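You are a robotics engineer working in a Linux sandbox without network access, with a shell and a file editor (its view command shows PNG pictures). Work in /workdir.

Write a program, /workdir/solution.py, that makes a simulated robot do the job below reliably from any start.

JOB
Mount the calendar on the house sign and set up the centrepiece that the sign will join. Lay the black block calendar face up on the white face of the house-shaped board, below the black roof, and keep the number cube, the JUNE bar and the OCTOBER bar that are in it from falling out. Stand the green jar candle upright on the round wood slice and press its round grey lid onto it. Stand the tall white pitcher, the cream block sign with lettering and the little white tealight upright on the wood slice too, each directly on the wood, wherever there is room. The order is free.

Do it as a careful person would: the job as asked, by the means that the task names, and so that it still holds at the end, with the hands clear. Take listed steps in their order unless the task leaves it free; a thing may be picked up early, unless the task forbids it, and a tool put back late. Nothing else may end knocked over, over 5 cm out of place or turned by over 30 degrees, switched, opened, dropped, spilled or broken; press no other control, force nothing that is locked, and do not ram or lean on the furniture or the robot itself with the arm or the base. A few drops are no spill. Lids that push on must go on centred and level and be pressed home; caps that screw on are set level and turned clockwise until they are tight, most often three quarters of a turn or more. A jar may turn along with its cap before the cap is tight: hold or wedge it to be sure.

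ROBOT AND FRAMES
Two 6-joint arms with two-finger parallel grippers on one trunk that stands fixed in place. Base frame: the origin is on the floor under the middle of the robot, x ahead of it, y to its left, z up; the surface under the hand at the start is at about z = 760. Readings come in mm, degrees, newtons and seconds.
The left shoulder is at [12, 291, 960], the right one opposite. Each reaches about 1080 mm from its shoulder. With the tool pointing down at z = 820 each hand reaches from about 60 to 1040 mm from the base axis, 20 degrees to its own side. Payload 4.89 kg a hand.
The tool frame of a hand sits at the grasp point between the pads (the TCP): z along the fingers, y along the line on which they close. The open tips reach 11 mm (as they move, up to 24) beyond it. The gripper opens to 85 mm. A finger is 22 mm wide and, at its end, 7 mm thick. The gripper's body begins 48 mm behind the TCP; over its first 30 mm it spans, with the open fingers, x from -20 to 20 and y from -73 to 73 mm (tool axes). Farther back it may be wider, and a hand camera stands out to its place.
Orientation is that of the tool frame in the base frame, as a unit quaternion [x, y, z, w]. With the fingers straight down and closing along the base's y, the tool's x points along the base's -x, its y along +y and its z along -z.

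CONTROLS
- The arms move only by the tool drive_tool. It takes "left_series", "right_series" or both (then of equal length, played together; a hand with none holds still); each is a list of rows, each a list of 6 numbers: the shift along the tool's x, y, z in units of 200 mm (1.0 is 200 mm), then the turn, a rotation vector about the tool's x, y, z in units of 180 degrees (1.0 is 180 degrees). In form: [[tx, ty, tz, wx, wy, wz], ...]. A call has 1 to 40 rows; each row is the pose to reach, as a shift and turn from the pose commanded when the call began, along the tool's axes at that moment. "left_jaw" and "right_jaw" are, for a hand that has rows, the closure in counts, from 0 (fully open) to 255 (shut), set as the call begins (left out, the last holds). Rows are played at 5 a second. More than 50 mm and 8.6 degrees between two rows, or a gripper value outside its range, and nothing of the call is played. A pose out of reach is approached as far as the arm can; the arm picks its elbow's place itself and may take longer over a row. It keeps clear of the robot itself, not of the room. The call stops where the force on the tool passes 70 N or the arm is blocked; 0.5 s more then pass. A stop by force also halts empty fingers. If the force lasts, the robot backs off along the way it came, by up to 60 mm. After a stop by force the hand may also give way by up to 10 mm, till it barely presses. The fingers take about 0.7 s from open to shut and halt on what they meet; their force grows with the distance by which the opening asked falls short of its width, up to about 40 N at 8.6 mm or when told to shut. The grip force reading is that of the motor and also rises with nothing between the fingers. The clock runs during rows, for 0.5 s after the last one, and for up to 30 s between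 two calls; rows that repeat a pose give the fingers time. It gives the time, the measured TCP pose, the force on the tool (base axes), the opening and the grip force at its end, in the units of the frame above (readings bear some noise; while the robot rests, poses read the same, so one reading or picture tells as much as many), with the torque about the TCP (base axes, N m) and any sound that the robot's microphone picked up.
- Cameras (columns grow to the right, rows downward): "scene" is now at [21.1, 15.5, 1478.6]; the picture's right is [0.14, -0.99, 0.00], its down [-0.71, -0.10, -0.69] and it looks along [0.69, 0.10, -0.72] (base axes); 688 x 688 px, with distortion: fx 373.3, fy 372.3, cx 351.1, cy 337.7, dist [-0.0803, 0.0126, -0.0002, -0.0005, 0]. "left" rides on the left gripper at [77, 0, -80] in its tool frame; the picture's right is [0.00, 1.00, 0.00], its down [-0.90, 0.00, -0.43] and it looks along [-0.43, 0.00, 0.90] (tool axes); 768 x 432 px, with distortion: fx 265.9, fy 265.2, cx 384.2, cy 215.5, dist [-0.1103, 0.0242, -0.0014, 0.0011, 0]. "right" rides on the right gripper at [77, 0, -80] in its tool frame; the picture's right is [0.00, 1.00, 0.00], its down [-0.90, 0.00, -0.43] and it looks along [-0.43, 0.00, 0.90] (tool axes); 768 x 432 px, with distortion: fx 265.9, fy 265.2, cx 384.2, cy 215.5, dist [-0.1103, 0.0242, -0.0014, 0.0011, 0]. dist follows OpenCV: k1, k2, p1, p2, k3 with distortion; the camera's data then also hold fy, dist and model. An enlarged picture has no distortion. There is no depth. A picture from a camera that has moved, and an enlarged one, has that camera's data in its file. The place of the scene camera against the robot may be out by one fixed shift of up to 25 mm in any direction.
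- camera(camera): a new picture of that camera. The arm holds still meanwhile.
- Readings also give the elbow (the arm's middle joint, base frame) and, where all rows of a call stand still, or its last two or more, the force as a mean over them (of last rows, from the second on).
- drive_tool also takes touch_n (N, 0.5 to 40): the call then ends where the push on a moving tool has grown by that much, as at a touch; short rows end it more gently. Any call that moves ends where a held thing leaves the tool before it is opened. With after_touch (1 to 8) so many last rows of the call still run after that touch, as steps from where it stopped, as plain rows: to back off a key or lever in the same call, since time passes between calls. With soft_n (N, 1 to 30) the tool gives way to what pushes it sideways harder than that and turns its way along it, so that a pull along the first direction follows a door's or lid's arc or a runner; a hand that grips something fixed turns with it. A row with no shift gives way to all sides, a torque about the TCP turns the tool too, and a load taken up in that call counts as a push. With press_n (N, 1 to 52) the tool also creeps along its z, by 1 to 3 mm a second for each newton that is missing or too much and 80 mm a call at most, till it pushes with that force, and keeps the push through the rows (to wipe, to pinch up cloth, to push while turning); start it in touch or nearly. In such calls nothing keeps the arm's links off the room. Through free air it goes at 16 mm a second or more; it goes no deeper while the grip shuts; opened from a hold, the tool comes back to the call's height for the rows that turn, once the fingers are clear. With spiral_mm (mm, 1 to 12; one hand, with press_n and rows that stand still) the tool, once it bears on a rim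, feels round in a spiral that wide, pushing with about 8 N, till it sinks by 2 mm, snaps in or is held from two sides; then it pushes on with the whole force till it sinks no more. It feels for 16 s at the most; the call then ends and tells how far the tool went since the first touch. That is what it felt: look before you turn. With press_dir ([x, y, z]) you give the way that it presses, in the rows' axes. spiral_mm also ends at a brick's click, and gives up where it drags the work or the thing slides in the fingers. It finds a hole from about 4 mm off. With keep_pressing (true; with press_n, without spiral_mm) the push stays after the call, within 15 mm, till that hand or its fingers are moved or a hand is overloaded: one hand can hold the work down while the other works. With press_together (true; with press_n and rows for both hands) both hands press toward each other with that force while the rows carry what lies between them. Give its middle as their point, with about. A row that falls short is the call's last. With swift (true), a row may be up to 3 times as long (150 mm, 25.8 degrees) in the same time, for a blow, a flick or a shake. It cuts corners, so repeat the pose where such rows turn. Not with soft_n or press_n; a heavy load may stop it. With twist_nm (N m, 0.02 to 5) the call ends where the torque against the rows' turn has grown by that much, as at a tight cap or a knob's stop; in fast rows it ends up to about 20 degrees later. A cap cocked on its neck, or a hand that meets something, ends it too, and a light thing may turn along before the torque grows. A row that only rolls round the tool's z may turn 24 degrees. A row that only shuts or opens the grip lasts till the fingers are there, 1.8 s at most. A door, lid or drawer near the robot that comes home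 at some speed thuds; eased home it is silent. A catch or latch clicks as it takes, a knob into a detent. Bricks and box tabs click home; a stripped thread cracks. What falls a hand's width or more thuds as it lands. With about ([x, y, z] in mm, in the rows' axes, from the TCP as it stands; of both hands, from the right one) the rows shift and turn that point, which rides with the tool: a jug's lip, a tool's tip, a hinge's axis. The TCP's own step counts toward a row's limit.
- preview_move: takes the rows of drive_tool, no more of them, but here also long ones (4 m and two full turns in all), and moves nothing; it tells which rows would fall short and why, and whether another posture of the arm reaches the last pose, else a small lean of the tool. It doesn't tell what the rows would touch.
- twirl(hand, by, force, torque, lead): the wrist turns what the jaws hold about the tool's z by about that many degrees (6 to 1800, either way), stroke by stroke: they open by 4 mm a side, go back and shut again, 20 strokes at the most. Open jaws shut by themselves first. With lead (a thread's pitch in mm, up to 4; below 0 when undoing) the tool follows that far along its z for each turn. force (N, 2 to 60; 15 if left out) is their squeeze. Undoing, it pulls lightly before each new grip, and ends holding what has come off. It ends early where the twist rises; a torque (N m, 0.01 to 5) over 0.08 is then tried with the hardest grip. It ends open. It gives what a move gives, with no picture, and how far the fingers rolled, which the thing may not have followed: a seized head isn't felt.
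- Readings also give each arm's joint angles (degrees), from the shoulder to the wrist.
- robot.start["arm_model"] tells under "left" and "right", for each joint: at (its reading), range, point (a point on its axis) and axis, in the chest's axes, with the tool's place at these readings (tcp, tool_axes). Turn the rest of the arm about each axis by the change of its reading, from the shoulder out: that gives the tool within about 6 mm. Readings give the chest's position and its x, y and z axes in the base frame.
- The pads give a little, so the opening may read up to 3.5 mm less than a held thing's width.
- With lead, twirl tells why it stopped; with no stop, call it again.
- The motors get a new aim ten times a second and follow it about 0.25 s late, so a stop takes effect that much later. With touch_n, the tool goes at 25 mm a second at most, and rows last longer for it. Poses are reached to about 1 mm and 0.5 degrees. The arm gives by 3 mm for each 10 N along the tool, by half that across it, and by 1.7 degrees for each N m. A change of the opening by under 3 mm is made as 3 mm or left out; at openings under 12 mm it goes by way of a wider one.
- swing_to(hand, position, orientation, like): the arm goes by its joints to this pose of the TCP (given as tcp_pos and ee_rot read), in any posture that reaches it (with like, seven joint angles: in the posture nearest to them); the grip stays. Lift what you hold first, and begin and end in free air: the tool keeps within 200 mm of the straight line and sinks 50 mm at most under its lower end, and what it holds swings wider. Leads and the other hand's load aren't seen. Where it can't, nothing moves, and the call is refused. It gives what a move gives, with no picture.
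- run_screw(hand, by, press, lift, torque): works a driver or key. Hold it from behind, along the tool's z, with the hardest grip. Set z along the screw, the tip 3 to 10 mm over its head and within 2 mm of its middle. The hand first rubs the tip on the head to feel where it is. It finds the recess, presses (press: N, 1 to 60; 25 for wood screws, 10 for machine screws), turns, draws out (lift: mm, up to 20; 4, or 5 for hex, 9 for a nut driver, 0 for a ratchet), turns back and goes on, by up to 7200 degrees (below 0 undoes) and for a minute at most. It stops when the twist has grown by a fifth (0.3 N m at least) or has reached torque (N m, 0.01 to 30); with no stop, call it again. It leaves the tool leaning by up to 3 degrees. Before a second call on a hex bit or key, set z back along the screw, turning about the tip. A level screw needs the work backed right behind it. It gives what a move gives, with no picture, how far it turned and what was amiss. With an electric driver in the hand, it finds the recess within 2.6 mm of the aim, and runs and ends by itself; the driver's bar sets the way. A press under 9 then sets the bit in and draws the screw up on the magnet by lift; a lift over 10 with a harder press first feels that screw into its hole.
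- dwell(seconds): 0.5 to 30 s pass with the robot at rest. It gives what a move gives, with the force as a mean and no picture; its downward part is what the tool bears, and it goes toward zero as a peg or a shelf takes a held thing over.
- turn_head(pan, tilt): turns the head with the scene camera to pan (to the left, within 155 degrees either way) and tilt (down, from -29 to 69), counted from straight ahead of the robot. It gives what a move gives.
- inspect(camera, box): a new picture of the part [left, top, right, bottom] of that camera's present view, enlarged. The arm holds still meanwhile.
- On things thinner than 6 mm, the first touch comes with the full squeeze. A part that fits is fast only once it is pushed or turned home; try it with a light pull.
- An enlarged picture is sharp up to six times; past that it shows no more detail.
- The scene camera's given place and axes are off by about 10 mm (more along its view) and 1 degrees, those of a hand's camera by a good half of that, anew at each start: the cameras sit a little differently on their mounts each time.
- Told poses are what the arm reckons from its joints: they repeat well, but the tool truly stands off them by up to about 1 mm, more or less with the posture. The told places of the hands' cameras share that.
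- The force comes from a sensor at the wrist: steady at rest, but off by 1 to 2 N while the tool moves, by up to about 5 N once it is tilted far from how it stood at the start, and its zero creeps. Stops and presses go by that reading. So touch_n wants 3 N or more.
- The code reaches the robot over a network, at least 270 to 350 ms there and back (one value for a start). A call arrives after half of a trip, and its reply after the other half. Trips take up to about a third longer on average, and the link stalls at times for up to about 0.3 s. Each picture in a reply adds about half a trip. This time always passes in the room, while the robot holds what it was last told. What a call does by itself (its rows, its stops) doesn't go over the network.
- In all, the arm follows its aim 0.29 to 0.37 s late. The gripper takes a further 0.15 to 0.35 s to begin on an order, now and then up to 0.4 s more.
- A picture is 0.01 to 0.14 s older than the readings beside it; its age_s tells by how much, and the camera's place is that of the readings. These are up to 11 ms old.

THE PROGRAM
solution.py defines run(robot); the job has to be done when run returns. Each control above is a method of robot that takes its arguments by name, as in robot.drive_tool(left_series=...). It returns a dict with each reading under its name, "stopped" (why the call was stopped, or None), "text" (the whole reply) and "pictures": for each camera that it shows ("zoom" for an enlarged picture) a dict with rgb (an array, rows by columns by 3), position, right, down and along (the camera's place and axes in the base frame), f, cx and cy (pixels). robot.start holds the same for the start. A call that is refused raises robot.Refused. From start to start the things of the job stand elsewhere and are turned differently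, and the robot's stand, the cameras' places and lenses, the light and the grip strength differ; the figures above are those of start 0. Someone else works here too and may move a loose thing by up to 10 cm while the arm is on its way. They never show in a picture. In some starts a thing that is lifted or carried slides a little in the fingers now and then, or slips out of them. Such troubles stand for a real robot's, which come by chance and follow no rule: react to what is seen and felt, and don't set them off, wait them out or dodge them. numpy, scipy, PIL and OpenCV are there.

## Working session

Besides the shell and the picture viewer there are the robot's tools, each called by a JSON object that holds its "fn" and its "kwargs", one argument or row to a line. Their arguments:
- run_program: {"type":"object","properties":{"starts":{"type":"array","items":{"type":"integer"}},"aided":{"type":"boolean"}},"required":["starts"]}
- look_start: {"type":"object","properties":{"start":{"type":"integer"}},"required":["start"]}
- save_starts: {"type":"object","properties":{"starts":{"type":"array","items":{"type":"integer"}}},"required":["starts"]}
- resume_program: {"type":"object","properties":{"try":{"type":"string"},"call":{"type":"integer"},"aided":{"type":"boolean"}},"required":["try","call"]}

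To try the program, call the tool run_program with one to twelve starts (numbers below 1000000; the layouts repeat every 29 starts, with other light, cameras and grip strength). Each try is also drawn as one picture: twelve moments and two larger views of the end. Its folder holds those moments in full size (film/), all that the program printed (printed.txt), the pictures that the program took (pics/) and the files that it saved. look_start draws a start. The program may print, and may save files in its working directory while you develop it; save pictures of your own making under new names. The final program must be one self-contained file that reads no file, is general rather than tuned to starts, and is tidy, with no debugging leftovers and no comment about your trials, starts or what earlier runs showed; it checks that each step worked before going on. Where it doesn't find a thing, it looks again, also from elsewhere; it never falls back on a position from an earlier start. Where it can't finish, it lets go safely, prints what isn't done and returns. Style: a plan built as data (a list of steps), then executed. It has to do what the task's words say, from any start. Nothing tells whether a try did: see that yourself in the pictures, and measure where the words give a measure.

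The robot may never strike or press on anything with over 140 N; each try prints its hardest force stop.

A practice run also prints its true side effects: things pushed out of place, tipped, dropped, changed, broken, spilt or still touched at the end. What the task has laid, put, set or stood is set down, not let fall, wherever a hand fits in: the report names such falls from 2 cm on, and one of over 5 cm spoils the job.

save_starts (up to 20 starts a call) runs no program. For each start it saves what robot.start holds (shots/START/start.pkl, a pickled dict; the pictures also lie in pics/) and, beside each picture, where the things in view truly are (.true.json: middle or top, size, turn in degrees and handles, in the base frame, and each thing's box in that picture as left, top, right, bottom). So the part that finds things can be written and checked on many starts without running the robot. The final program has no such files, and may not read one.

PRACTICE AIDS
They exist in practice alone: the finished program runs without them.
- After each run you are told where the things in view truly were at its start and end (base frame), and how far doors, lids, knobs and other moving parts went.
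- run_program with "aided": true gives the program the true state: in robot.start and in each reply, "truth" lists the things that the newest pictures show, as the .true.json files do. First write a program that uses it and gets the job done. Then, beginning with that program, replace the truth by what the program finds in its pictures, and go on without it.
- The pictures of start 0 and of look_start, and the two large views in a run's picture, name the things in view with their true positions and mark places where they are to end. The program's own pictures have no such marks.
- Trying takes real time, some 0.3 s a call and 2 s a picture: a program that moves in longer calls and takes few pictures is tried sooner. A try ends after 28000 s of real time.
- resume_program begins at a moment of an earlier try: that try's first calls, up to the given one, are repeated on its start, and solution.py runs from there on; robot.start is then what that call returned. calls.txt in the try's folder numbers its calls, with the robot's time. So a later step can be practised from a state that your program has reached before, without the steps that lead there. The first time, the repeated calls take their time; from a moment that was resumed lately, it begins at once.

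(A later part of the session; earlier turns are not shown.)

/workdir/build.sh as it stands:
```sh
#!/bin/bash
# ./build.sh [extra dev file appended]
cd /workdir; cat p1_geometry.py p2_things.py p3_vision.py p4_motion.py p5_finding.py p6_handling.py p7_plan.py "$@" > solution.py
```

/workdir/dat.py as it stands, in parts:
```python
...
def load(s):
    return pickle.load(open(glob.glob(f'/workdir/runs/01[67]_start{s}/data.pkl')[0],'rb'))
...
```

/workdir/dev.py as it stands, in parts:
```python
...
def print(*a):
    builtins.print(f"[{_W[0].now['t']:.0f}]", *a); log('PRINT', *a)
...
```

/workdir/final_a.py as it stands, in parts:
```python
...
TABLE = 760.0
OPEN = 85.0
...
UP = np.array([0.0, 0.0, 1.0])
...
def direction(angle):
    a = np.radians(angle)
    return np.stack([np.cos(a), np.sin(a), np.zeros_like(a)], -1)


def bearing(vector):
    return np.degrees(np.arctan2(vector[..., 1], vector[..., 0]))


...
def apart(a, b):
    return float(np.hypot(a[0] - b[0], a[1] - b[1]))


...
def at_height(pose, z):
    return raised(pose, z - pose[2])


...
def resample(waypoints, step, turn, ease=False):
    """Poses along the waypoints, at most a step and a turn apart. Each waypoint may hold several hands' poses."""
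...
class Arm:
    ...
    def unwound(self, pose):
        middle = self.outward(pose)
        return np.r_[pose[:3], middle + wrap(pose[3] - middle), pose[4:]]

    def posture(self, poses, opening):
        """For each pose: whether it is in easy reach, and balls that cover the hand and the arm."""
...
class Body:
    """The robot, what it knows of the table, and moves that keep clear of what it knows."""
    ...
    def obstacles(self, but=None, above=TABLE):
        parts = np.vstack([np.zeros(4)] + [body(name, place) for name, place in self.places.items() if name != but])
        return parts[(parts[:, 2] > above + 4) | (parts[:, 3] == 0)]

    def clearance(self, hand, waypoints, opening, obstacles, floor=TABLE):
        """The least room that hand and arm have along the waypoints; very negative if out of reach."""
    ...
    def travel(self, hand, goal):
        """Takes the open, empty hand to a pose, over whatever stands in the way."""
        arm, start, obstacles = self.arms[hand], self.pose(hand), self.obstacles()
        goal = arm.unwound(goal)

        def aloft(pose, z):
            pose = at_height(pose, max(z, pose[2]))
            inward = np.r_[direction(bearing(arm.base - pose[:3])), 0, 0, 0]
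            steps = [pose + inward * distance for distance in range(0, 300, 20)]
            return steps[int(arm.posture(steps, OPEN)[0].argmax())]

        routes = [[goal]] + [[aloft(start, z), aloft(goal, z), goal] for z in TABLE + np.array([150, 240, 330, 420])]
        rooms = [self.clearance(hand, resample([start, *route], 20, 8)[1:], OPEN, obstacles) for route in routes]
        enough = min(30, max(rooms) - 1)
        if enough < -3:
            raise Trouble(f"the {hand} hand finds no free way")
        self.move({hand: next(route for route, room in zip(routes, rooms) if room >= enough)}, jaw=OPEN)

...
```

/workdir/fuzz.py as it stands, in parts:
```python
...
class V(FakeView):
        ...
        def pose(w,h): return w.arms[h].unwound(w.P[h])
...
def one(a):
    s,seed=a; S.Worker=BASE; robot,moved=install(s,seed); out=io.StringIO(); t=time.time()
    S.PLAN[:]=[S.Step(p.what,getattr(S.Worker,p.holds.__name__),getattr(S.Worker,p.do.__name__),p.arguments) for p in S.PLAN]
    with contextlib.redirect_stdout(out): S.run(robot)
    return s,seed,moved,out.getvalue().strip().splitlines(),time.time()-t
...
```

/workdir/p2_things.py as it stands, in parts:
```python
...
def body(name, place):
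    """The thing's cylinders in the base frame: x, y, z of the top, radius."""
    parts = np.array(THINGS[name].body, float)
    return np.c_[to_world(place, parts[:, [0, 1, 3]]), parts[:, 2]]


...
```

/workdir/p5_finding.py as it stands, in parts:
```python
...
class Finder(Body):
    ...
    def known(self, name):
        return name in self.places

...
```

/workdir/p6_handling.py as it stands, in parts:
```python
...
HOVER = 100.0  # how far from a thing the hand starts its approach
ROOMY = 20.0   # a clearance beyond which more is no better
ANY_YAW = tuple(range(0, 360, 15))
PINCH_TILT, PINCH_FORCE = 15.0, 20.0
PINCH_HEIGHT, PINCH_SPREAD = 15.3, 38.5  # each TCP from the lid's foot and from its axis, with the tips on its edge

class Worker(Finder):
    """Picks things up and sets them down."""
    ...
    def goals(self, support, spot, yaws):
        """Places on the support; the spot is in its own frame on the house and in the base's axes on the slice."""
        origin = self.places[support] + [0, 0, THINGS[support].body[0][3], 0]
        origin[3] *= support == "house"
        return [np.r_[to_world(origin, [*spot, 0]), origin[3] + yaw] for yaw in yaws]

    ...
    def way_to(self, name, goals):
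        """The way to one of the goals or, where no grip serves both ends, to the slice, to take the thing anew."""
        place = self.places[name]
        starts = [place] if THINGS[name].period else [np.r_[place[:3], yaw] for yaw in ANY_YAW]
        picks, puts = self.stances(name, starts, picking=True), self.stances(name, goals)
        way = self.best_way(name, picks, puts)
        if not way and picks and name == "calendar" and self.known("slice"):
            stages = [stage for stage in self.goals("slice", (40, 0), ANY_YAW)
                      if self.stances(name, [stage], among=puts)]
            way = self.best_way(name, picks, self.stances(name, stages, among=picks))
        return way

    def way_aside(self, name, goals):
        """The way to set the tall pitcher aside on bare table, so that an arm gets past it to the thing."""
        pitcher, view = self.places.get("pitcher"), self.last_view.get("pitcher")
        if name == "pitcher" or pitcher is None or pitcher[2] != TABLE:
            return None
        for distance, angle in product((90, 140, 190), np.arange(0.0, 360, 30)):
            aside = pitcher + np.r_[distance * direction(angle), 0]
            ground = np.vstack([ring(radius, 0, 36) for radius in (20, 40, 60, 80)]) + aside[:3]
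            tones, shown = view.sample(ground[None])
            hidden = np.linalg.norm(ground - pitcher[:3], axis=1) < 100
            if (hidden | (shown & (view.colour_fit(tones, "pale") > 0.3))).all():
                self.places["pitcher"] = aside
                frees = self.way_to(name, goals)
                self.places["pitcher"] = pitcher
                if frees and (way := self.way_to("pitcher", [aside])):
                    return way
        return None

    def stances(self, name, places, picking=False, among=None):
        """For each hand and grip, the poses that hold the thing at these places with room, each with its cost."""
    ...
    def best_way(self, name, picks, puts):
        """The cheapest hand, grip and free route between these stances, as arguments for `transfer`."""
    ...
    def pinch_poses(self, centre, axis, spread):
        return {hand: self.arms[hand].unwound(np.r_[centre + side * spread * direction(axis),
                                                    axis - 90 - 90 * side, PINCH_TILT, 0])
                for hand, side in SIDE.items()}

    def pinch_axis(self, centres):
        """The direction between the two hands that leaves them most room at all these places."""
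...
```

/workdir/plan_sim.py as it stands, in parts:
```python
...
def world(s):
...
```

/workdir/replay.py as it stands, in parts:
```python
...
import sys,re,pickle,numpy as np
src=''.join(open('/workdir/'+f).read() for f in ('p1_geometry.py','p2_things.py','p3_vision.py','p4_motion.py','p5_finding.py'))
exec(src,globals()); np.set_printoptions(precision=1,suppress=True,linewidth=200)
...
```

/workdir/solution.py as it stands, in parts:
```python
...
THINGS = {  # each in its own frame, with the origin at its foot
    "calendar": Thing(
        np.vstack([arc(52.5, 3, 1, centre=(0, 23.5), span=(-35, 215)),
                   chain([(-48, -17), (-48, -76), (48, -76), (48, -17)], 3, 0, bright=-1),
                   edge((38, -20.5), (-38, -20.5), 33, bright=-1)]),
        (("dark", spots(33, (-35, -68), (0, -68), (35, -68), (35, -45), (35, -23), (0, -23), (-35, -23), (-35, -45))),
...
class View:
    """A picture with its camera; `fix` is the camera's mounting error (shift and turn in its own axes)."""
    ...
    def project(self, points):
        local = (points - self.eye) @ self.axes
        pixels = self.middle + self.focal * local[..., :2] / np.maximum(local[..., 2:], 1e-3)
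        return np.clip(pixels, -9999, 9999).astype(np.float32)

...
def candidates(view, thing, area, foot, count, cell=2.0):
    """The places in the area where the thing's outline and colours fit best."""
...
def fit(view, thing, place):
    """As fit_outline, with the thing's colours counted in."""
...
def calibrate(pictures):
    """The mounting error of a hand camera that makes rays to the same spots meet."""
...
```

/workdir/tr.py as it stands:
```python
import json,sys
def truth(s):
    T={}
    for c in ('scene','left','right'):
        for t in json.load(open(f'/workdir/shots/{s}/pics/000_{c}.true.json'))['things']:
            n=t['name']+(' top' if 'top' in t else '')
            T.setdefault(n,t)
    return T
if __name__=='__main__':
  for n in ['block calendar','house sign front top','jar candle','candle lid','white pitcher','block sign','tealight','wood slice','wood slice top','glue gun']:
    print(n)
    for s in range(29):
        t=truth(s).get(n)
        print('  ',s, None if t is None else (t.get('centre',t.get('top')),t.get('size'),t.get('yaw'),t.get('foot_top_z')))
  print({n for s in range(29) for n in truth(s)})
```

```bash
cd /workdir && python - <<'E'
import re
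p='p4_motion.py'; s=open(p).read()
old=s[s.index("        def aloft(pose, z):"):s.index("        rooms = [self.clearance(hand, resample([start, *route]")]
new='''        def aloft(pose, z, slack):
            """The pose at this height, drawn in until the arm has this much reach to spare."""
            inward = np.r_[direction(bearing(arm.base - pose[:3])), 0, 0, 0]
            steps = at_height(pose, max(z, pose[2])) + np.outer(range(0, 400, 20), inward)
            return steps[int(arm.posture(steps - slack * inward, OPEN)[0].argmax())]

        routes = [[goal]] + [[aloft(start, TABLE + height, slack), aloft(goal, TABLE + height, slack), goal]
                             for slack, height in product((0, 80), (150, 240, 330, 420))]
'''
open(p,'w').write(s.replace(old,new))
p='p6_handling.py'; s=open(p).read()
old=s[s.index("        if not way and picks and name == \"calendar\""):s.index("    def way_aside")]
new='''        if way or not picks or name != "calendar" or not self.known("slice"):
            return way
        for spot in REGRIP_SPOTS:
            stages = [stage for stage in self.goals("slice", spot, ANY_YAW) if self.stances(name, [stage], among=puts)]
            if way := self.best_way(name, picks, self.stances(name, stages, among=picks)):
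                return way
        return None

'''
s=s.replace(old,new).replace("ANY_YAW = tuple(range(0, 360, 15))\n","ANY_YAW = tuple(range(0, 360, 15))\nREGRIP_SPOTS = ((40, 0), (20, 55), (20, -55), (-40, 0))  # on the wood slice, from its middle\n")
open(p,'w').write(s)
E
cat p1_geometry.py p2_things.py p3_vision.py p4_motion.py p5_finding.py p6_handling.py p7_plan.py > cand.py; diff final_a.py cand.py; time timeout 560 python fuzz.py cand 12
```

```text
589,590c589,590
<         def aloft(pose, z):
<             pose = at_height(pose, max(z, pose[2]))
---
>         def aloft(pose, z, slack):
>             """The pose at this height, drawn in until the arm has this much reach to spare."""
592,593c592,593
<             steps = [pose + inward * distance for distance in range(0, 300, 20)]
<             return steps[int(arm.posture(steps, OPEN)[0].argmax())]
---
>             steps = at_height(pose, max(z, pose[2])) + np.outer(range(0, 400, 20), inward)
>             return steps[int(arm.posture(steps - slack * inward, OPEN)[0].argmax())]
595c595,596
<         routes = [[goal]] + [[aloft(start, z), aloft(goal, z), goal] for z in TABLE + np.array([150, 240, 330, 420])]
---
>         routes = [[goal]] + [[aloft(start, TABLE + height, slack), aloft(goal, TABLE + height, slack), goal]
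>                              for slack, height in product((0, 80), (150, 240, 330, 420))]
763a765
> REGRIP_SPOTS = ((40, 0), (20, 55), (20, -55), (-40, 0))  # on the wood slice, from its middle
803,807c805,811
<         if not way and picks and name == "calendar" and self.known("slice"):
<             stages = [stage for stage in self.goals("slice", (40, 0), ANY_YAW)
<                       if self.stances(name, [stage], among=puts)]
<             way = self.best_way(name, picks, self.stances(name, stages, among=picks))
<         return way
---
>         if way or not picks or name != "calendar" or not self.known("slice"):
>             return way
>         for spot in REGRIP_SPOTS:
>             stages = [stage for stage in self.goals("slice", spot, ANY_YAW) if self.stances(name, [stage], among=puts)]
>             if way := self.best_way(name, picks, self.stances(name, stages, among=picks)):
>                 return way
>         return None
348 runs 0 odd 0 failed
real	7m18.589s
user	14m28.236s
sys	0m1.890s
```

```bash
cd /workdir && ./build.sh && cmp solution.py cand.py && (nohup python fuzz.py cand 20:36 move > /tmp/fuzz_move.txt 2>&1 &) ; echo started
```

```text
started
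```

{"fn": "run_program", "kwargs": {
  "starts": [421]
}}

```text
start 421: the program ran to its end; ended at 620 s after 254 calls; force stops 0; side effects: none; picture: runs/036_start421/film.png
truly, at the start (base frame, mm): block calendar middle [896.0, 151.0, 777.0], turned 94.0 degrees; house sign front top [915.0, -37.0, 765.0], turned -102.0 degrees; jar candle middle [584.0, -201.0, 804.0], turned 95.0 degrees; wood slice top [570.0, 70.0, 785.0], turned -90.0 degrees; white pitcher middle [554.0, 513.0, 890.0], turned 82.0 degrees; block sign middle [547.0, -500.0, 797.0], turned -163.0 degrees; tealight middle [776.0, -38.0, 768.0], turned -112.0 degrees; wood slice middle [573.0, 70.0, 772.0], turned -90.0 degrees; glue gun trigger middle [816.0, -328.0, 776.0], turned to -0.0 degrees (shut 0.0, open 17.0); wood offcut middle [719.0, 191.0, 764.0], turned -105.0 degrees; glue gun cord middle [735.0, -509.0, 768.0]; glue gun middle [813.0, -339.0, 776.0], turned -67.0 degrees; wood offcut middle [745.0, 243.0, 764.0], turned -50.0 degrees; candle lid middle [460.0, -190.0, 767.0], turned -90.0 degrees; loaded glue stick middle [834.0, -212.0, 776.0], slid to 0.0 (shut 0.0, open 126.0); blank plaque middle [735.0, 380.0, 766.0], turned -86.0 degrees
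truly, at the end (base frame, mm): block calendar middle [918.0, -38.0, 782.0], turned -102.0 degrees; house sign front top [915.0, -37.0, 765.0], turned -102.0 degrees; jar candle middle [583.0, -9.0, 829.0], turned 98.0 degrees; wood slice top [562.0, 68.0, 785.0], turned -90.0 degrees; white pitcher middle [564.0, 142.0, 915.0], turned 63.0 degrees; block sign middle [474.0, 77.0, 822.0], turned -90.0 degrees; tealight middle [664.0, 55.0, 793.0], turned -112.0 degrees
truly, parts that move: glue gun trigger turns from 0 (shut) to 17 (open) degrees: -0 at the start, -0 to -0 on the way, -0 at the end; loaded glue stick slides from 0 (shut) to 126 (open) mm: 0 at the start, 0 to 0 on the way, 0 at the end; feed carriage slides from 0 (shut) to 5 (open) mm: -0 at the start, -0 to -0 on the way, -0 at the end; outlet switch turns from -9 (shut) to 9 (open) degrees: 9 at the start, 9 to 9 on the way, 9 at the end
stand the jar candle on the wood slice: stopped in row 6 (right hand): the force on the tool changed by as much as was asked; the commanded pose now lies on the row's line, as far along as the tool got
All done.
```

View /workdir/runs/036_start421/film.png

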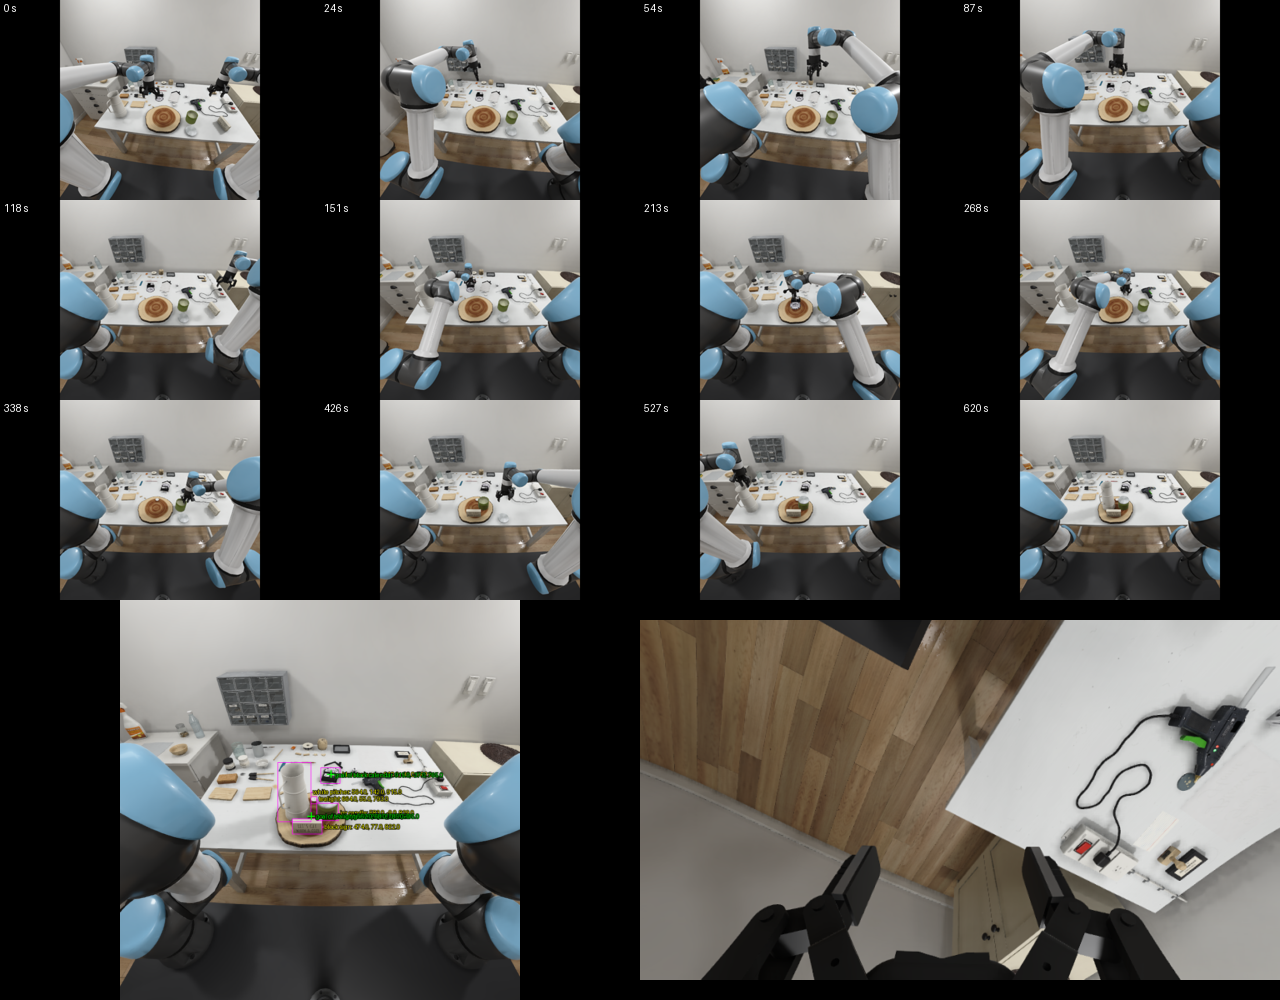

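```bash
cd /workdir && sed -n 105,175p runs/036_start421/calls.txt | paste - - - ; ls runs/036_start421/pics/*zoom.png | tr '\n' ' ' | sed 's#runs/036_start421/pics/##g'; cat /tmp/fuzz_move.txt
```

```text
105 270.7 s drive_tool	106 277.8 s drive_tool	107 280.8 s drive_tool
108 283.2 s drive_tool	109 285.1 s drive_tool	110 287.2 s drive_tool
111 287.5 s inspect	112 289.6 s drive_tool	113 290.0 s inspect
114 292.0 s drive_tool	115 292.3 s inspect	116 296.7 s drive_tool
117 301.2 s drive_tool	118 301.5 s inspect	119 304.4 s drive_tool
120 304.7 s inspect	121 307.1 s drive_tool	122 310.9 s drive_tool
123 313.5 s drive_tool	124 315.3 s drive_tool	125 318.7 s drive_tool
126 321.2 s drive_tool	127 323.5 s drive_tool	128 326.2 s drive_tool
129 326.6 s inspect	130 329.2 s drive_tool	131 329.6 s inspect
132 331.5 s drive_tool	133 331.8 s inspect	134 334.4 s drive_tool
135 338.1 s drive_tool	136 340.9 s drive_tool	137 342.7 s drive_tool
138 351.2 s drive_tool	139 353.9 s drive_tool	140 356.3 s drive_tool
141 358.3 s drive_tool	142 360.3 s drive_tool	143 360.7 s inspect
144 362.6 s drive_tool	145 363.0 s inspect	146 364.9 s drive_tool
147 365.3 s inspect	148 369.7 s drive_tool	149 370.0 s inspect
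150 372.8 s drive_tool	151 373.1 s inspect	152 375.6 s drive_tool
153 379.4 s drive_tool	154 382.0 s drive_tool	155 383.8 s drive_tool
156 403.3 s drive_tool	157 409.4 s drive_tool	158 410.8 s drive_tool
159 413.2 s drive_tool	160 415.6 s drive_tool	161 417.6 s drive_tool
162 420.4 s drive_tool	163 420.7 s inspect	164 422.7 s drive_tool
165 423.0 s inspect	166 425.7 s drive_tool	167 426.1 s inspect
168 428.6 s drive_tool	169 428.9 s inspect	170 432.5 s drive_tool
171 438.6 s drive_tool	172 438.9 s inspect	173 442.4 s drive_tool
174 443.8 s drive_tool	175 446.3 s drive_tool	
005_zoom.png 007_zoom.png 010_zoom.png 012_zoom.png 015_zoom.png 017_zoom.png 020_zoom.png 026_zoom.png 028_zoom.png 031_zoom.png 033_zoom.png 036_zoom.png 038_zoom.png 041_zoom.png 045_zoom.png 046_zoom.png 047_zoom.png 050_zoom.png 053_zoom.png 056_zoom.png 059_zoom.png 063_zoom.png 066_zoom.png 068_zoom.png 071_zoom.png 073_zoom.png 077_zoom.png 080_zoom.png 100_zoom.png 102_zoom.png 105_zoom.png 119_zoom.png 121_zoom.png 123_zoom.png 125_zoom.png 129_zoom.png 141_zoom.png 143_zoom.png 145_zoom.png 149_zoom.png 151_zoom.png 161_zoom.png 163_zoom.png 165_zoom.png 177_zoom.png 179_zoom.png 181_zoom.png 183_zoom.png 185_zoom.png 199_zoom.png 201_zoom.png 204_zoom.png 206_zoom.png 209_zoom.png 238_zoom.png 241_zoom.png 248_zoom.png 251_zoom.png 253_zoom.png 269_zoom.png 271_zoom.png 274_zoom.png 276_zoom.png 278_zoom.png 281_zoom.png 283_zoom.png 285_zoom.png 287_zoom.png 290_zoom.png 292_zoom.png 294_zoom.png 296_zoom.png 12 20 lid 5 {'lay the lid on the jar: the left hand finds no free way': 6, 'press the lid home: the lid is not on the jar': 3, 'lay the lid on the jar: there is no room for two hands round the lid': 2, 'Not done: lay the lid on the jar; press the lid home': 1}
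0 21 lid 3 {'lay the lid on the jar: the left hand finds no free way': 1, 'All done.': 1}
20 21 lid 4 {'lay the lid on the jar: the left hand finds no free way': 6, 'press the lid home: the lid is not on the jar': 3, 'lay the lid on the jar: there is no room for two hands round the lid': 2, 'Not done: lay the lid on the jar; press the lid home': 1}
26 21 lid 3 {'lay the lid on the jar: the left hand finds no free way': 6, 'press the lid home: the lid is not on the jar': 3, 'lay the lid on the jar: there is no room for two hands round the lid': 2, 'Not done: lay the lid on the jar; press the lid home': 1}
16 22 lid 4 {'lay the lid on the jar: the left hand finds no free way': 6, 'press the lid home: the lid is not on the jar': 3, 'lay the lid on the jar: there is no room for two hands round the lid': 2, 'Not done: lay the lid on the jar; press the lid home': 1}
12 24 lid 4 {'lay the lid on the jar: the left hand finds no free way': 6, 'press the lid home: the lid is not on the jar': 3, 'lay the lid on the jar: there is no room for two hands round the lid': 2, 'Not done: lay the lid on the jar; press the lid home': 1}
14 25 lid 3 {'lay the lid on the jar: there is no room for two hands round the lid': 3, 'press the lid home: the lid is not on the jar': 3, 'Not done: lay the lid on the jar; press the lid home': 1}
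17 25 lid 4 {'lay the lid on the jar: the left hand finds no free way': 6, 'press the lid home: the lid is not on the jar': 3, 'lay the lid on the jar: there is no room for two hands round the lid': 2, 'Not done: lay the lid on the jar; press the lid home': 1}
20 25 lid 4 {'lay the lid on the jar: the left hand finds no free way': 6, 'press the lid home: the lid is not on the jar': 3, 'lay the lid on the jar: there is no room for two hands round the lid': 2, 'Not done: lay the lid on the jar; press the lid home': 1}
17 26 lid 4 {'lay the lid on the jar: the left hand finds no free way': 6, 'press the lid home: the lid is not on the jar': 3, 'lay the lid on the jar: there is no room for two hands round the lid': 2, 'Not done: lay the lid on the jar; press the lid home': 1}
25 26 lid 4 {'lay the lid on the jar: the left hand finds no free way': 6, 'press the lid home: the lid is not on the jar': 3, 'lay the lid on the jar: there is no room for two hands round the lid': 2, 'Not done: lay the lid on the jar; press the lid home': 1}
2 27 lid 3 {'lay the lid on the jar: there is no room for two hands round the lid': 3, 'press the lid home: the lid is not on the jar': 3, 'Not done: lay the lid on the jar; press the lid home': 1}
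13 27 lid 4 {'lay the lid on the jar: the left hand finds no free way': 6, 'press the lid home: the lid is not on the jar': 3, 'lay the lid on the jar: there is no room for two hands round the lid': 2, 'Not done: lay the lid on the jar; press the lid home': 1}
28 27 lid 4 {'lay the lid on the jar: the left hand finds no free way': 6, 'press the lid home: the lid is not on the jar': 3, 'lay the lid on the jar: there is no room for two hands round the lid': 2, 'Not done: lay the lid on the jar; press the lid home': 1}
20 28 lid 4 {'lay the lid on the jar: the left hand finds no free way': 6, 'press the lid home: the lid is not on the jar': 3, 'lay the lid on the jar: there is no room for two hands round the lid': 2, 'Not done: lay the lid on the jar; press the lid home': 1}
16 29 lid 4 {'lay the lid on the jar: the left hand finds no free way': 6, 'press the lid home: the lid is not on the jar': 3, 'lay the lid on the jar: there is no room for two hands round the lid': 2, 'Not done: lay the lid on the jar; press the lid home': 1}
11 30 lid 4 {'lay the lid on the jar: there is no room for two hands round the lid': 3, 'press the lid home: the lid is not on the jar': 3, 'Not done: lay the lid on the jar; press the lid home': 1}
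13 30 lid 4 {'lay the lid on the jar: the left hand finds no free way': 6, 'press the lid home: the lid is not on the jar': 3, 'lay the lid on the jar: there is no room for two hands round the lid': 2, 'Not done: lay the lid on the jar; press the lid home': 1}
19 30 lid 5 {'lay the lid on the jar: the left hand finds no free way': 6, 'press the lid home: the lid is not on the jar': 4, 'lay the lid on the jar: there is no room for two hands round the lid': 3, 'Not done: lay the lid on the jar; press the lid home': 1}
10 31 calendar 3 {'lay the calendar on the house sign: the right hand finds no free way': 6, 'stand the tealight on the wood slice: the right hand finds no free way': 7, 'stand the jar candle on the wood slice: the right hand finds no free way': 7, 'stand the block sign on the wood slice: the right hand finds no free way': 7, 'lay the lid on the jar: the jar is not on the slice yet': 1, 'press the lid home: the lid is not on the jar': 3, 'lay the lid on the jar: there is no room for two hands round the lid': 2, 'Not done: lay the lid on the jar; press the lid home': 1}
19 31 lid 5 {'lay the lid on the jar: the left hand finds no free way': 6, 'press the lid home: the lid is not on the jar': 3, 'lay the lid on the jar: there is no room for two hands round the lid': 2, 'Not done: lay the lid on the jar; press the lid home': 1}
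20 31 lid 3 {'lay the lid on the jar: there is no room for two hands round the lid': 3, 'press the lid home: the lid is not on the jar': 3, 'Not done: lay the lid on the jar; press the lid home': 1}
13 32 lid 4 {'lay the lid on the jar: the left hand finds no free way': 6, 'press the lid home: the lid is not on the jar': 3, 'lay the lid on the jar: there is no room for two hands round the lid': 2, 'Not done: lay the lid on the jar; press the lid home': 1}
27 33 lid 3 {'lay the lid on the jar: the left hand finds no free way': 6, 'press the lid home: the lid is not on the jar': 3, 'lay the lid on the jar: there is no room for two hands round the lid': 2, 'Not done: lay the lid on the jar; press the lid home': 1}
13 34 calendar 3 {'lay the calendar on the house sign: there is no way to take the calendar to the house': 4, 'Not done: lay the calendar on the house sign': 1}
27 34 lid 3 {'lay the lid on the jar: the left hand finds no free way': 6, 'press the lid home: the lid is not on the jar': 3, 'lay the lid on the jar: there is no room for two hands round the lid': 2, 'Not done: lay the lid on the jar; press the lid home': 1}
15 35 lid 4 {'lay the lid on the jar: the left hand finds no free way': 6, 'press the lid home: the lid is not on the jar': 3, 'lay the lid on the jar: there is no room for two hands round the lid': 2, 'Not done: lay the lid on the jar; press the lid home': 1}
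28 35 lid 3 {'lay the lid on the jar: the left hand finds no free way': 6, 'press the lid home: the lid is not on the jar': 3, 'lay the lid on the jar: there is no room for two hands round the lid': 2, 'Not done: lay the lid on the jar; press the lid home': 1}
464 runs 28 odd 27 failed
```

```bash
cd /workdir && grep -H -v "All done" runs/0{19,2*,3*}_start*/printed.txt | grep -v "035_start421" | cut -c1-220 | sed 's#runs/##; s#/printed.txt##' | head -70
```

```text
019_start105:[232] stand the block sign on the wood slice: stopped in row 12 (right hand): the held thing left the tool; the commanded pose is now the measured one
019_start105:[421] lay the lid on the jar: stopped in row 5 (right hand): the held thing left the tool; the commanded pose is now the measured one
019_start118:[347] stand the jar candle on the wood slice: the fingers closed to 0 mm, not on the jar
019_start135:[450] lay the lid on the jar: stopped in row 4 (right hand): the held thing left the tool; the commanded pose is now the measured one
020_start200:[218] stand the block sign on the wood slice: stopped in row 5 (right hand): the held thing left the tool; the commanded pose is now the measured one
020_start200:[364] stand the block sign on the wood slice: the sign is not to be seen
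020_start200:[560] stand the block sign on the wood slice: the sign is not to be seen
020_start200:[601] stand the jar candle on the wood slice: stopped in row 3 (right hand): the force on the tool passed its limit at 82 N (the readings are from after the stop); the commanded pose is now 
020_start200:[800] stand the block sign on the wood slice: the sign is not to be seen
020_start200:[1124] stand the block sign on the wood slice: the sign is not to be seen
020_start200:[1323] stand the block sign on the wood slice: the sign is not to be seen
020_start200:[1352] Not done: stand the block sign on the wood slice
020_start201:[219] stand the block sign on the wood slice: the sign came to rest at the wrong height
020_start201:[322] stand the tealight on the wood slice: the tealight is no longer where it was
020_start201:[344] stand the tealight on the wood slice: the tealight is no longer where it was
020_start201:[368] stand the tealight on the wood slice: the tealight is no longer where it was
020_start201:[391] stand the tealight on the wood slice: the tealight is no longer where it was
020_start202:[406] stand the pitcher on the wood slice: stopped in row 15 (left hand): the held thing left the tool; the commanded pose is now the measured one
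020_start204:[277] stand the tealight on the wood slice: the fingers closed to 32 mm, not on the tealight
020_start204:[401] lay the lid on the jar: the lid is not between the fingers
020_start204:[576] lay the lid on the jar: the lid is not to be seen
020_start204:[752] press the lid home: the lid is not to be seen
020_start204:[976] lay the lid on the jar: the lid is not to be seen
020_start204:[1149] press the lid home: the lid is not to be seen
020_start204:[1368] lay the lid on the jar: the lid is not to be seen
020_start204:[1538] press the lid home: the lid is not to be seen
020_start204:[1758] lay the lid on the jar: the lid is not to be seen
020_start204:[1930] press the lid home: the lid is not to be seen
020_start204:[1943] Not done: lay the lid on the jar; press the lid home
020_start205:[280] stand the tealight on the wood slice: the fingers closed to 32 mm, not on the tealight
020_start206:[421] lay the lid on the jar: stopped in row 3 (left hand): the held thing left the tool; the commanded pose is now the measured one
021_start204: l [ 560.4 -179.5  800.6  -90.5    9.2   -0.1] F[ 0.5 16.  -1.3] w40.0 r [ 560.  -300.1  800.4   90.2    9.4   -0. ] F[  0.6 -15.7  -0.4] w40.3
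021_start204:20 l [ 559.2 -180.1  821.   -90.4    9.4   -0.1] F[ 1.1 15.2 -1. ] w40.0 r [ 560.2 -300.7  820.8   90.2    9.3   -0.1] F[  0.  -14.3  -0.9] w40.3
021_start204:[('candle lid', [559.0, -240.0, 801.0], [102.0, 102.0, 14.0])]
021_start204:40 l [ 560.1 -178.8  840.1  -90.4    9.4   -0.1] F[ 0.7 13.9 -0.7] w40.0 r [ 559.7 -299.6  840.1   90.1    9.5    0.1] F[  0.4 -14.   -0.7] w40.3
021_start204:[('candle lid', [559.0, -239.0, 820.0], [102.0, 102.0, 14.0])]
021_start204:70 l [ 560.4 -180.3  871.5  -90.4    9.5   -0. ] F[ 1.  10.4  1. ] w40.0 r [ 560.7 -299.4  870.6   90.1    9.6   -0. ] F[ 0.4 -9.6 -0.9] w40.3
021_start204:[('candle lid', [487.0, -241.0, 770.0], [102.0, 102.0, 14.0])]
021_start204:112 l [ 559.4 -183.4  912.4  -90.    10.1    0. ] F[ 1.1 -0.4 -0.7] w40.0 r [ 559.7 -296.2  912.9   89.7   10.2    0. ] F[ 0.4  0.1 -0.3] w40.3 heard: thud
021_start204:[]
022_start204:20.77496857191314 53.028099527254426
022_start204:down l [ 561.3 -173.1  781.   -90.     6.     0.2] F[ 0.6  0.  -0.1] w62.4 r [ 561.2 -306.4  781.2   90.2    6.4    0.1] F[0.3 0.4 0.2] w62.4
022_start204:near l [ 560.8 -186.4  781.5  -90.1    6.     0.2] F[ 1.1  0.  -0.4] w62.4 r [ 561.  -293.8  780.7   90.2    6.4    0.1] F[ 0.4 -0.1  0.1] w62.4
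022_start204:sq l [ 561.  -187.6  780.4  -90.2    5.9    0.1] F[-0.1  3.7  0.3] w62.4 r [ 561.3 -291.9  780.6   90.2    6.3    0.2] F[ 1.5 -4.1  0.4] w62.7
022_start204:sq l [ 560.7 -188.3  780.4  -90.3    5.6   -0.1] F[-1.  11.1  1. ] w63.4 r [ 561.1 -291.7  780.8   90.     6.     0. ] F[  2.2 -10.5  -0.6] w63.4
022_start204:sq l [ 560.6 -188.   780.4  -90.2    5.3    0. ] F[-0.8 17.   0.6] w63.7 r [ 561.1 -290.5  780.7   89.8    5.7    0. ] F[  2.5 -16.7   0.8] w63.7
022_start204:sq l [ 561.3 -188.9  780.1  -90.5    5.2   -0.1] F[-1.7 24.6  2.9] w64.0 r [ 561.6 -290.8  781.8   89.9    5.3   -0.2] F[  2.2 -24.    0.2] w63.7
022_start204:sq l [ 561.1 -189.1  780.2  -90.4    5.    -0.3] F[-2.9 27.7  1. ] w64.0 r [ 561.4 -291.1  780.9   89.9    5.2   -0.3] F[  4.2 -26.8   1. ] w63.7
022_start204:pinched lid [ -0.2   0.1 -13.5] tilt 0 l [ 561.1 -189.1  780.2  -90.4    5.    -0.3] F[-2.9 27.7  1. ] w64.0 r [ 561.4 -291.1  780.9   89.9    5.2   -0.3] F[  4.2 -26.8   1. ] w63.7
022_start204:15 lid [ -0.    0.6 -13.2] tilt 1 l [ 561.1 -188.6  795.4  -90.4    5.    -0.3] F[-3.  25.2 -1.5] w63.7 r [ 561.  -290.6  795.    89.7    5.3   -0.4] F[  4.8 -25.4   0. ] w63.7
022_start204:40 lid [  0.7  -0.  -13. ] tilt 2 l [ 560.4 -188.8  821.8  -90.2    5.1   -0.2] F[-2.3 24.6  0.6] w63.7 r [ 560.3 -291.1  820.2   89.7    5.3   -0.4] F[  3.2 -24.6  -1.8] w63.7
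022_start204:Traceback (most recent call last):
022_start204:  File "<frozen runpy>", line 203, in _run_module_as_main
022_start204:  File "<frozen runpy>", line 88, in _run_code
022_start204:    got = runpy.run_path("solution.py")["run"](Robot())
022_start204:  File "solution.py", line 1135, in run
022_start204:    w.shift_pinch(c + dz * UP, axis, step=14, ease=True, rest=2); lidst(w, dz, f'r{k+1}')
022_start204:    ~~~~~~~~~~~~~^^^^^^^^^^^^^^^^^^^^^^^^^^^^^^^^^^^^^^^^^^^^^^^
022_start204:  File "solution.py", line 931, in shift_pinch
022_start204:    self.move(self.pinch_paths(centre, axis, closer), **options)
022_start204:    ~~~~~~~~~^^^^^^^^^^^^^^^^^^^^^^^^^^^^^^^^^^^^^^^^^^^^^^^^^^^
022_start204:  File "solution.py", line 543, in move
022_start204:    raise Trouble(stopped)
022_start204:<run_path>.Trouble: stopped in row 5 (right hand): the held thing left the tool; the commanded pose is now the measured one
023_start204:20.77496857191314 53.028099527254426
023_start204:down l [ 560.8 -172.5  780.8  -90.1    6.1    0.1] F[0.8 0.4 0.1] w62.4 r [ 561.  -307.2  781.2   89.8    5.8    0. ] F[0.6 0.3 0.7] w62.4
023_start204:near l [ 561.  -185.4  780.5  -90.1    6.1    0.1] F[ 1.   0.6 -0.3] w62.4 r [ 560.8 -294.5  781.1   89.8    5.8    0. ] F[ 0.9  0.4 -0.1] w62.4
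023_start204:sq l [ 561.1 -187.5  780.9  -90.2    5.9    0.1] F[0.4 3.4 0. ] w62.4 r [ 561.  -292.2  780.3   89.9    5.8    0. ] F[ 0.7 -2.5  0.4] w62.7
023_start204:sq l [ 561.1 -187.9  780.6  -90.3    5.7    0. ] F[-0.1  9.3  1.1] w62.7 r [ 561.3 -291.2  780.7   89.8    5.5   -0.2] F[ 2.2 -9.1 -0.1] w63.4
```

```bash
cd /workdir && cat > /tmp/meas.py <<'E'
import sys,glob,json; sys.path.insert(0,'/workdir')
from solution import *
from PIL import Image
np.set_printoptions(precision=1,suppress=True,linewidth=200)
d=sys.argv[1]
fs=sorted(glob.glob(d+'/pics/*_zoom.json'))
def pic(f):
    j=json.load(open(f)); j['rgb']=np.array(Image.open(f[:-4]+'png').convert('RGB')); return j
P=[pic(f) for f in fs]
fix={'left':calibrate(P[:7]),'right':calibrate(P[7:14])}
sl=np.array([570,70,760,-90.]); jar=np.array([584,-201,760,0.])
for f,p in list(zip(fs,P))[17:]:
    out=[]
    for h in fix:
        v=View(p,fix[h])
        for n,pl in (('slice',sl),('jar',jar)):
            px=v.project(pl[None,:3])[0]
            if not(0.2<px[0]/p['rgb'].shape[1]<0.8 and 0.1<px[1]/p['rgb'].shape[0]<0.9): continue
            c=[fit(v,THINGS[n],q) for _,q in candidates(v,THINGS[n],pl[:2]+np.array([[-110],[110]]),760,2)]
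            if c:
                m,q=max(c,key=lambda e:e[0])
                if m>0.5: out.append(f'{h[0]} {n} {m:.2f} {q}')
    if out: print(f[-13:-10],*out,sep=' | ')
E
python /tmp/meas.py runs/036_start421
```

```text
053 | l slice 0.92 [569.4  71.  760.  269.6] | l jar 0.91 [ 583.1 -200.1  760.     0. ] | r slice 0.85 [564.1  77.4 760.  270.2] | r jar 0.90 [ 581.8 -194.8  760.     0. ]
063 | l jar 0.99 [ 590.6 -206.8  760.     0. ] | r jar 1.00 [ 583.7 -201.5  760.     0. ]
102 | l slice 0.74 [569.4  66.9 760.  269.8] | r slice 0.88 [561.6  67.7 760.  270.8]
123 | l slice 0.94 [570.4  68.2 760.  269.9] | r slice 0.95 [562.1  67.6 760.  270.1]
141 | l slice 0.92 [561.5  68.9 760.  270.1] | l jar 0.86 [ 583.2 -200.2  760.     0. ] | r slice 0.89 [556.3  75.6 760.  270.6] | r jar 0.86 [ 582.3 -194.4  760.     0. ]
143 | l slice 0.83 [561.6  68.6 760.  269.6] | r slice 0.75 [557.6  74.  760.  269.6]
145 | l slice 0.93 [561.4  69.1 760.  270.1] | l jar 0.86 [ 583.2 -200.   760.     0. ] | r slice 0.86 [556.2  75.7 760.  270.6] | r jar 0.86 [ 582.1 -194.2  760.     0. ]
149 | l jar 0.99 [ 590.4 -206.9  760.     0. ] | r jar 0.99 [ 583.6 -201.6  760.     0. ]
151 | l jar 0.95 [ 589.5 -209.6  760.     0. ] | r jar 0.98 [ 583.2 -202.3  760.     0. ]
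161 | l slice 0.93 [570.1  68.4 760.  270.2] | r slice 0.96 [561.9  67.9 760.  270.2]
163 | l jar 0.96 [ 592.2 -183.1  760.     0. ] | r jar 1.00 [ 585.2 -178.6  760.     0. ]
165 | l jar 0.90 [ 593.  -184.4  760.     0. ] | r jar 0.89 [ 585.1 -178.9  760.     0. ]
177 | l slice 0.83 [570.1  68.3 760.  270.2] | r slice 0.85 [561.8  67.9 760.  270.3]
179 | l slice 0.85 [571.3  66.7 760.  269.6] | r slice 0.89 [562.1  67.6 760.  270.3]
181 | l slice 0.83 [570.1  68.6 760.  270.2] | r slice 0.85 [561.8  68.1 760.  270.2]
199 | l slice 0.84 [570.4  68.2 760.  270. ] | r slice 0.84 [562.1  67.7 760.  270.3]
201 | l slice 0.62 [570.4  67.8 760.  269.4] | r slice 0.63 [562.   68.  760.  269.7]
206 | l slice 0.82 [571.   66.8 760.  269.5] | r slice 0.82 [561.8  67.6 760.  270.3]
238 | l slice 0.82 [571.4  66.7 760.  269.4] | r slice 0.83 [562.2  67.6 760.  270.1]
241 | l slice 0.82 [571.2  66.9 760.  269.4] | r slice 0.84 [562.   67.8 760.  270.2]
248 | l slice 0.83 [570.1  68.3 760.  270.3] | r slice 0.83 [562.   67.8 760.  270.2]
271 | l slice 0.67 [561.2  69.1 760.  270.1] | r slice 0.61 [555.1  74.1 760.  270.7]
285 | r slice 0.54 [562.2  67.8 760.  270.2]
292 | l slice 0.54 [561.7  68.7 760.  269.7]
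296 | l slice 0.64 [561.5  69.2 760.  270.1] | r slice 0.61 [555.4  74.3 760.  270.7]
```

```bash
cd /workdir && grep -H -v "All done" runs/0{28,29,33,34,35}_start*/printed.txt | grep -v "035_start421" | cut -c1-200 | sed 's#runs/##; s#/printed.txt##'; cat > /tmp/lidmap.py <<'E'
import sys,os; sys.path.insert(0,'/workdir'); os.chdir('/workdir')
import importlib,pickle,types
S=importlib.import_module(sys.argv[1]); globals().update({k:v for k,v in vars(S).items() if not k.startswith('__')})
from plan_sim import world
for s in (12,20):
  for withsign in (1,0):
    P=world(s); c=P['slice']
    w=S.Worker(types.SimpleNamespace(start=pickle.load(open(f'/workdir/shots/{s}/start.pkl','rb')))); w.places=P
    P['jar']=c+[22,-75,25,0]; P['tealight']=c+[102,-12,25,0]; P['sign']=c+[-88,8,25,0]
    if not withsign: del P['sign']
    l0=P['lid'].copy(); print('layout',s,'slice',c,'sign',withsign)
    for dx in range(100,-61,-20):
        row=''
        for dy in range(100,-101,-20):
            P['lid']=l0+[dx,dy,0,0]
            if np.hypot(dx,dy)>101 or apart(P['lid'],c)<163+51: row+='    '; continue
            centre=P['lid'][:3]+15.3*UP
            try:
                a=w.pinch_axis([centre,P['jar'][:3]+100.3*UP])
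                r=min(w.clearance(h,p,OPEN,w.obstacles()) for h,p in w.pinch_poses(centre+HOVER*UP,a,72.5).items())
                row+='%4d'%a if r>-2 else '   T'
            except Blocked: row+='   X'
        print('%4d'%dx,row)
E
python /tmp/lidmap.py cand
```

```text
029_start301:[313] stand the tealight on the wood slice: the fingers closed to 32 mm, not on the tealight
029_start307:[282] stand the tealight on the wood slice: the fingers closed to 32 mm, not on the tealight
033_start407:stand the tealight on the wood slice: the fingers closed to 32 mm, not on the tealight
033_start411:stand the jar candle on the wood slice: the fingers closed to 0 mm, not on the jar
034_start414:stand the tealight on the wood slice: the fingers closed to 32 mm, not on the tealight
035_start427:stand the jar candle on the wood slice: the fingers met something on their way to the jar
layout 12 slice [570.  70. 760. -90.] sign 1
 100                      110                    
  80                X   X 100 100 100  90        
  60                X   X 150 100  90  90  90    
  40                X 150  90  90  90  90  90    
  20            X 150 150  90  90  90  90  90    
   0            X 150 150  90  90  90  90  90  90
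 -20        X 150 150 130  90  90  90  90  90    
 -40      140 140 130  90  90  90  90  90  90    
 -60      140 130 120  90  90  90  90  90  90    
layout 12 slice [570.  70. 760. -90.] sign 0
 100                      110                    
  80                X   X 100 100 100  90        
  60                X   X 150 100  90  90  90    
  40                X 150  90  90  90  90  90    
  20            X 150 150  90  90  90  90  90    
   0            X 150 150  90  90  90  90  90  90
 -20        X 150 150  70  90  90  90  90  90    
 -40      140 140  60  90  90  90  90  90  90    
 -60      140 130  70  90  90  90  90  90  90    
layout 20 slice [570. -30. 760. -90.] sign 1
 100                      110                    
  80                X   X 100 100 100  90        
  60                X   X 150 100  90  90  90    
  40                X 150  90  90  90  90  90    
  20            X 150 150  90  90  90  90  90    
   0            X 150 150  90  90  90  90  90  90
 -20        X 150 150 130  90  90  90  90  90    
 -40      140 140 130  90  90  90  90  90  90    
 -60      140 130 120  90  90  90  90  90  90    
layout 20 slice [570. -30. 760. -90.] sign 0
 100                      110                    
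  80                X   X 100 100 100  90        
  60                X   X 150 100  90  90  90    
  40                X 150  90  90  90  90  90    
  20            X 150 150  90  90  90  90  90    
   0            X 150 150  90  90  90  90  90  90
 -20        X 150 150  70  90  90  90  90  90    
 -40      140 140  60  90  90  90  90  90  90    
 -60      140 130  70  90  90  90  90  90  90    
```

```bash
cd /workdir && cat > /tmp/dbg.py <<'E'
import sys,os; sys.path.insert(0,'/workdir'); os.chdir('/workdir')
cases=[tuple(map(int,a.split(','))) for a in sys.argv[2:]]; sys.argv=['x',sys.argv[1],'1','move']
import fuzz; from fuzz import *
np.set_printoptions(precision=0,suppress=True,linewidth=200)
tr=S.Body.travel; seen=set()
def travel(w,hand,goal):
    try: tr(w,hand,goal)
    except S.Trouble:
        key=(cur,hand)
        if key not in seen:
            seen.add(key); arm=w.arms[hand]; ob=w.obstacles()
            print(cur,hand,'from',w.pose(hand),'to',arm.unwound(goal),'clear',round(w.clearance(hand,w.pose(hand),OPEN,ob),1),round(w.clearance(hand,arm.unwound(goal),OPEN,ob),1),'lid rel',(w.places['lid']-w.places['slice'])[:2])
            for p in (w.pose(hand),arm.unwound(goal)):
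                for n,q in w.places.items():
                    c=w.clearance(hand,p,OPEN,body(n,q))
                    if -999<c<10: print('    near',n,q,round(c,1))
        raise
S.Body.travel=travel
for cur in cases: print(one(cur)[3][-1])
E
python /tmp/dbg.py cand 12,20 20,21 26,21 16,22 17,25 10,31 13,34
```

```text
Not done: lay the lid on the jar; press the lid home
Not done: lay the lid on the jar; press the lid home
Not done: lay the lid on the jar; press the lid home
Not done: lay the lid on the jar; press the lid home
Not done: lay the lid on the jar; press the lid home
Not done: lay the lid on the jar; press the lid home
Not done: lay the calendar on the house sign
```

```bash
cd /workdir && sed -i "s/^tr=S.Body.travel; seen=set()/tr=S.Body.travel; seen=set()\nimport functools,builtins; print=functools.partial(builtins.print,file=sys.stderr)/" /tmp/dbg.py && python /tmp/dbg.py cand 12,20 20,21 26,21 16,22 17,25 10,31 13,34
```

```text
(12, 20) left from [ 330.  620. 1180.   60.   -0.   -0.] to [ 383. -116.  875.  -40.   15.    0.] clear 140.0 88.3 lid rel [-131. -232.]
Not done: lay the lid on the jar; press the lid home
(20, 21) left from [ 330.  620. 1180.   60.    0.    0.] to [ 445. -285.  875.  -90.   15.    0.] clear 140.0 95.4 lid rel [-125. -327.]
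Not done: lay the lid on the jar; press the lid home
(26, 21) left from [ 330.  620. 1180.   60.   -0.   -0.] to [ 426. -160.  875.  -30.   15.    0.] clear 140.1 90.8 lid rel [-132. -216.]
Not done: lay the lid on the jar; press the lid home
(16, 22) left from [ 330.  620. 1180.   60.    0.   -0.] to [ 440. -254.  875.  -90.   15.    0.] clear 139.9 95.4 lid rel [-131. -346.]
Not done: lay the lid on the jar; press the lid home
(17, 25) left from [ 329.  620. 1181.   60.   -0.   -0.] to [ 430. -246.  875.  -90.   15.    0.] clear 140.0 87.9 lid rel [-140. -290.]
Not done: lay the lid on the jar; press the lid home
(10, 31) right from [908. -66. 868. 168. -39.   0.] to [ 933. -104. 1047.   12.   23.    0.] clear 66.4 139.9 lid rel [-111. -260.]
Not done: lay the lid on the jar; press the lid home
Not done: lay the calendar on the house sign
```

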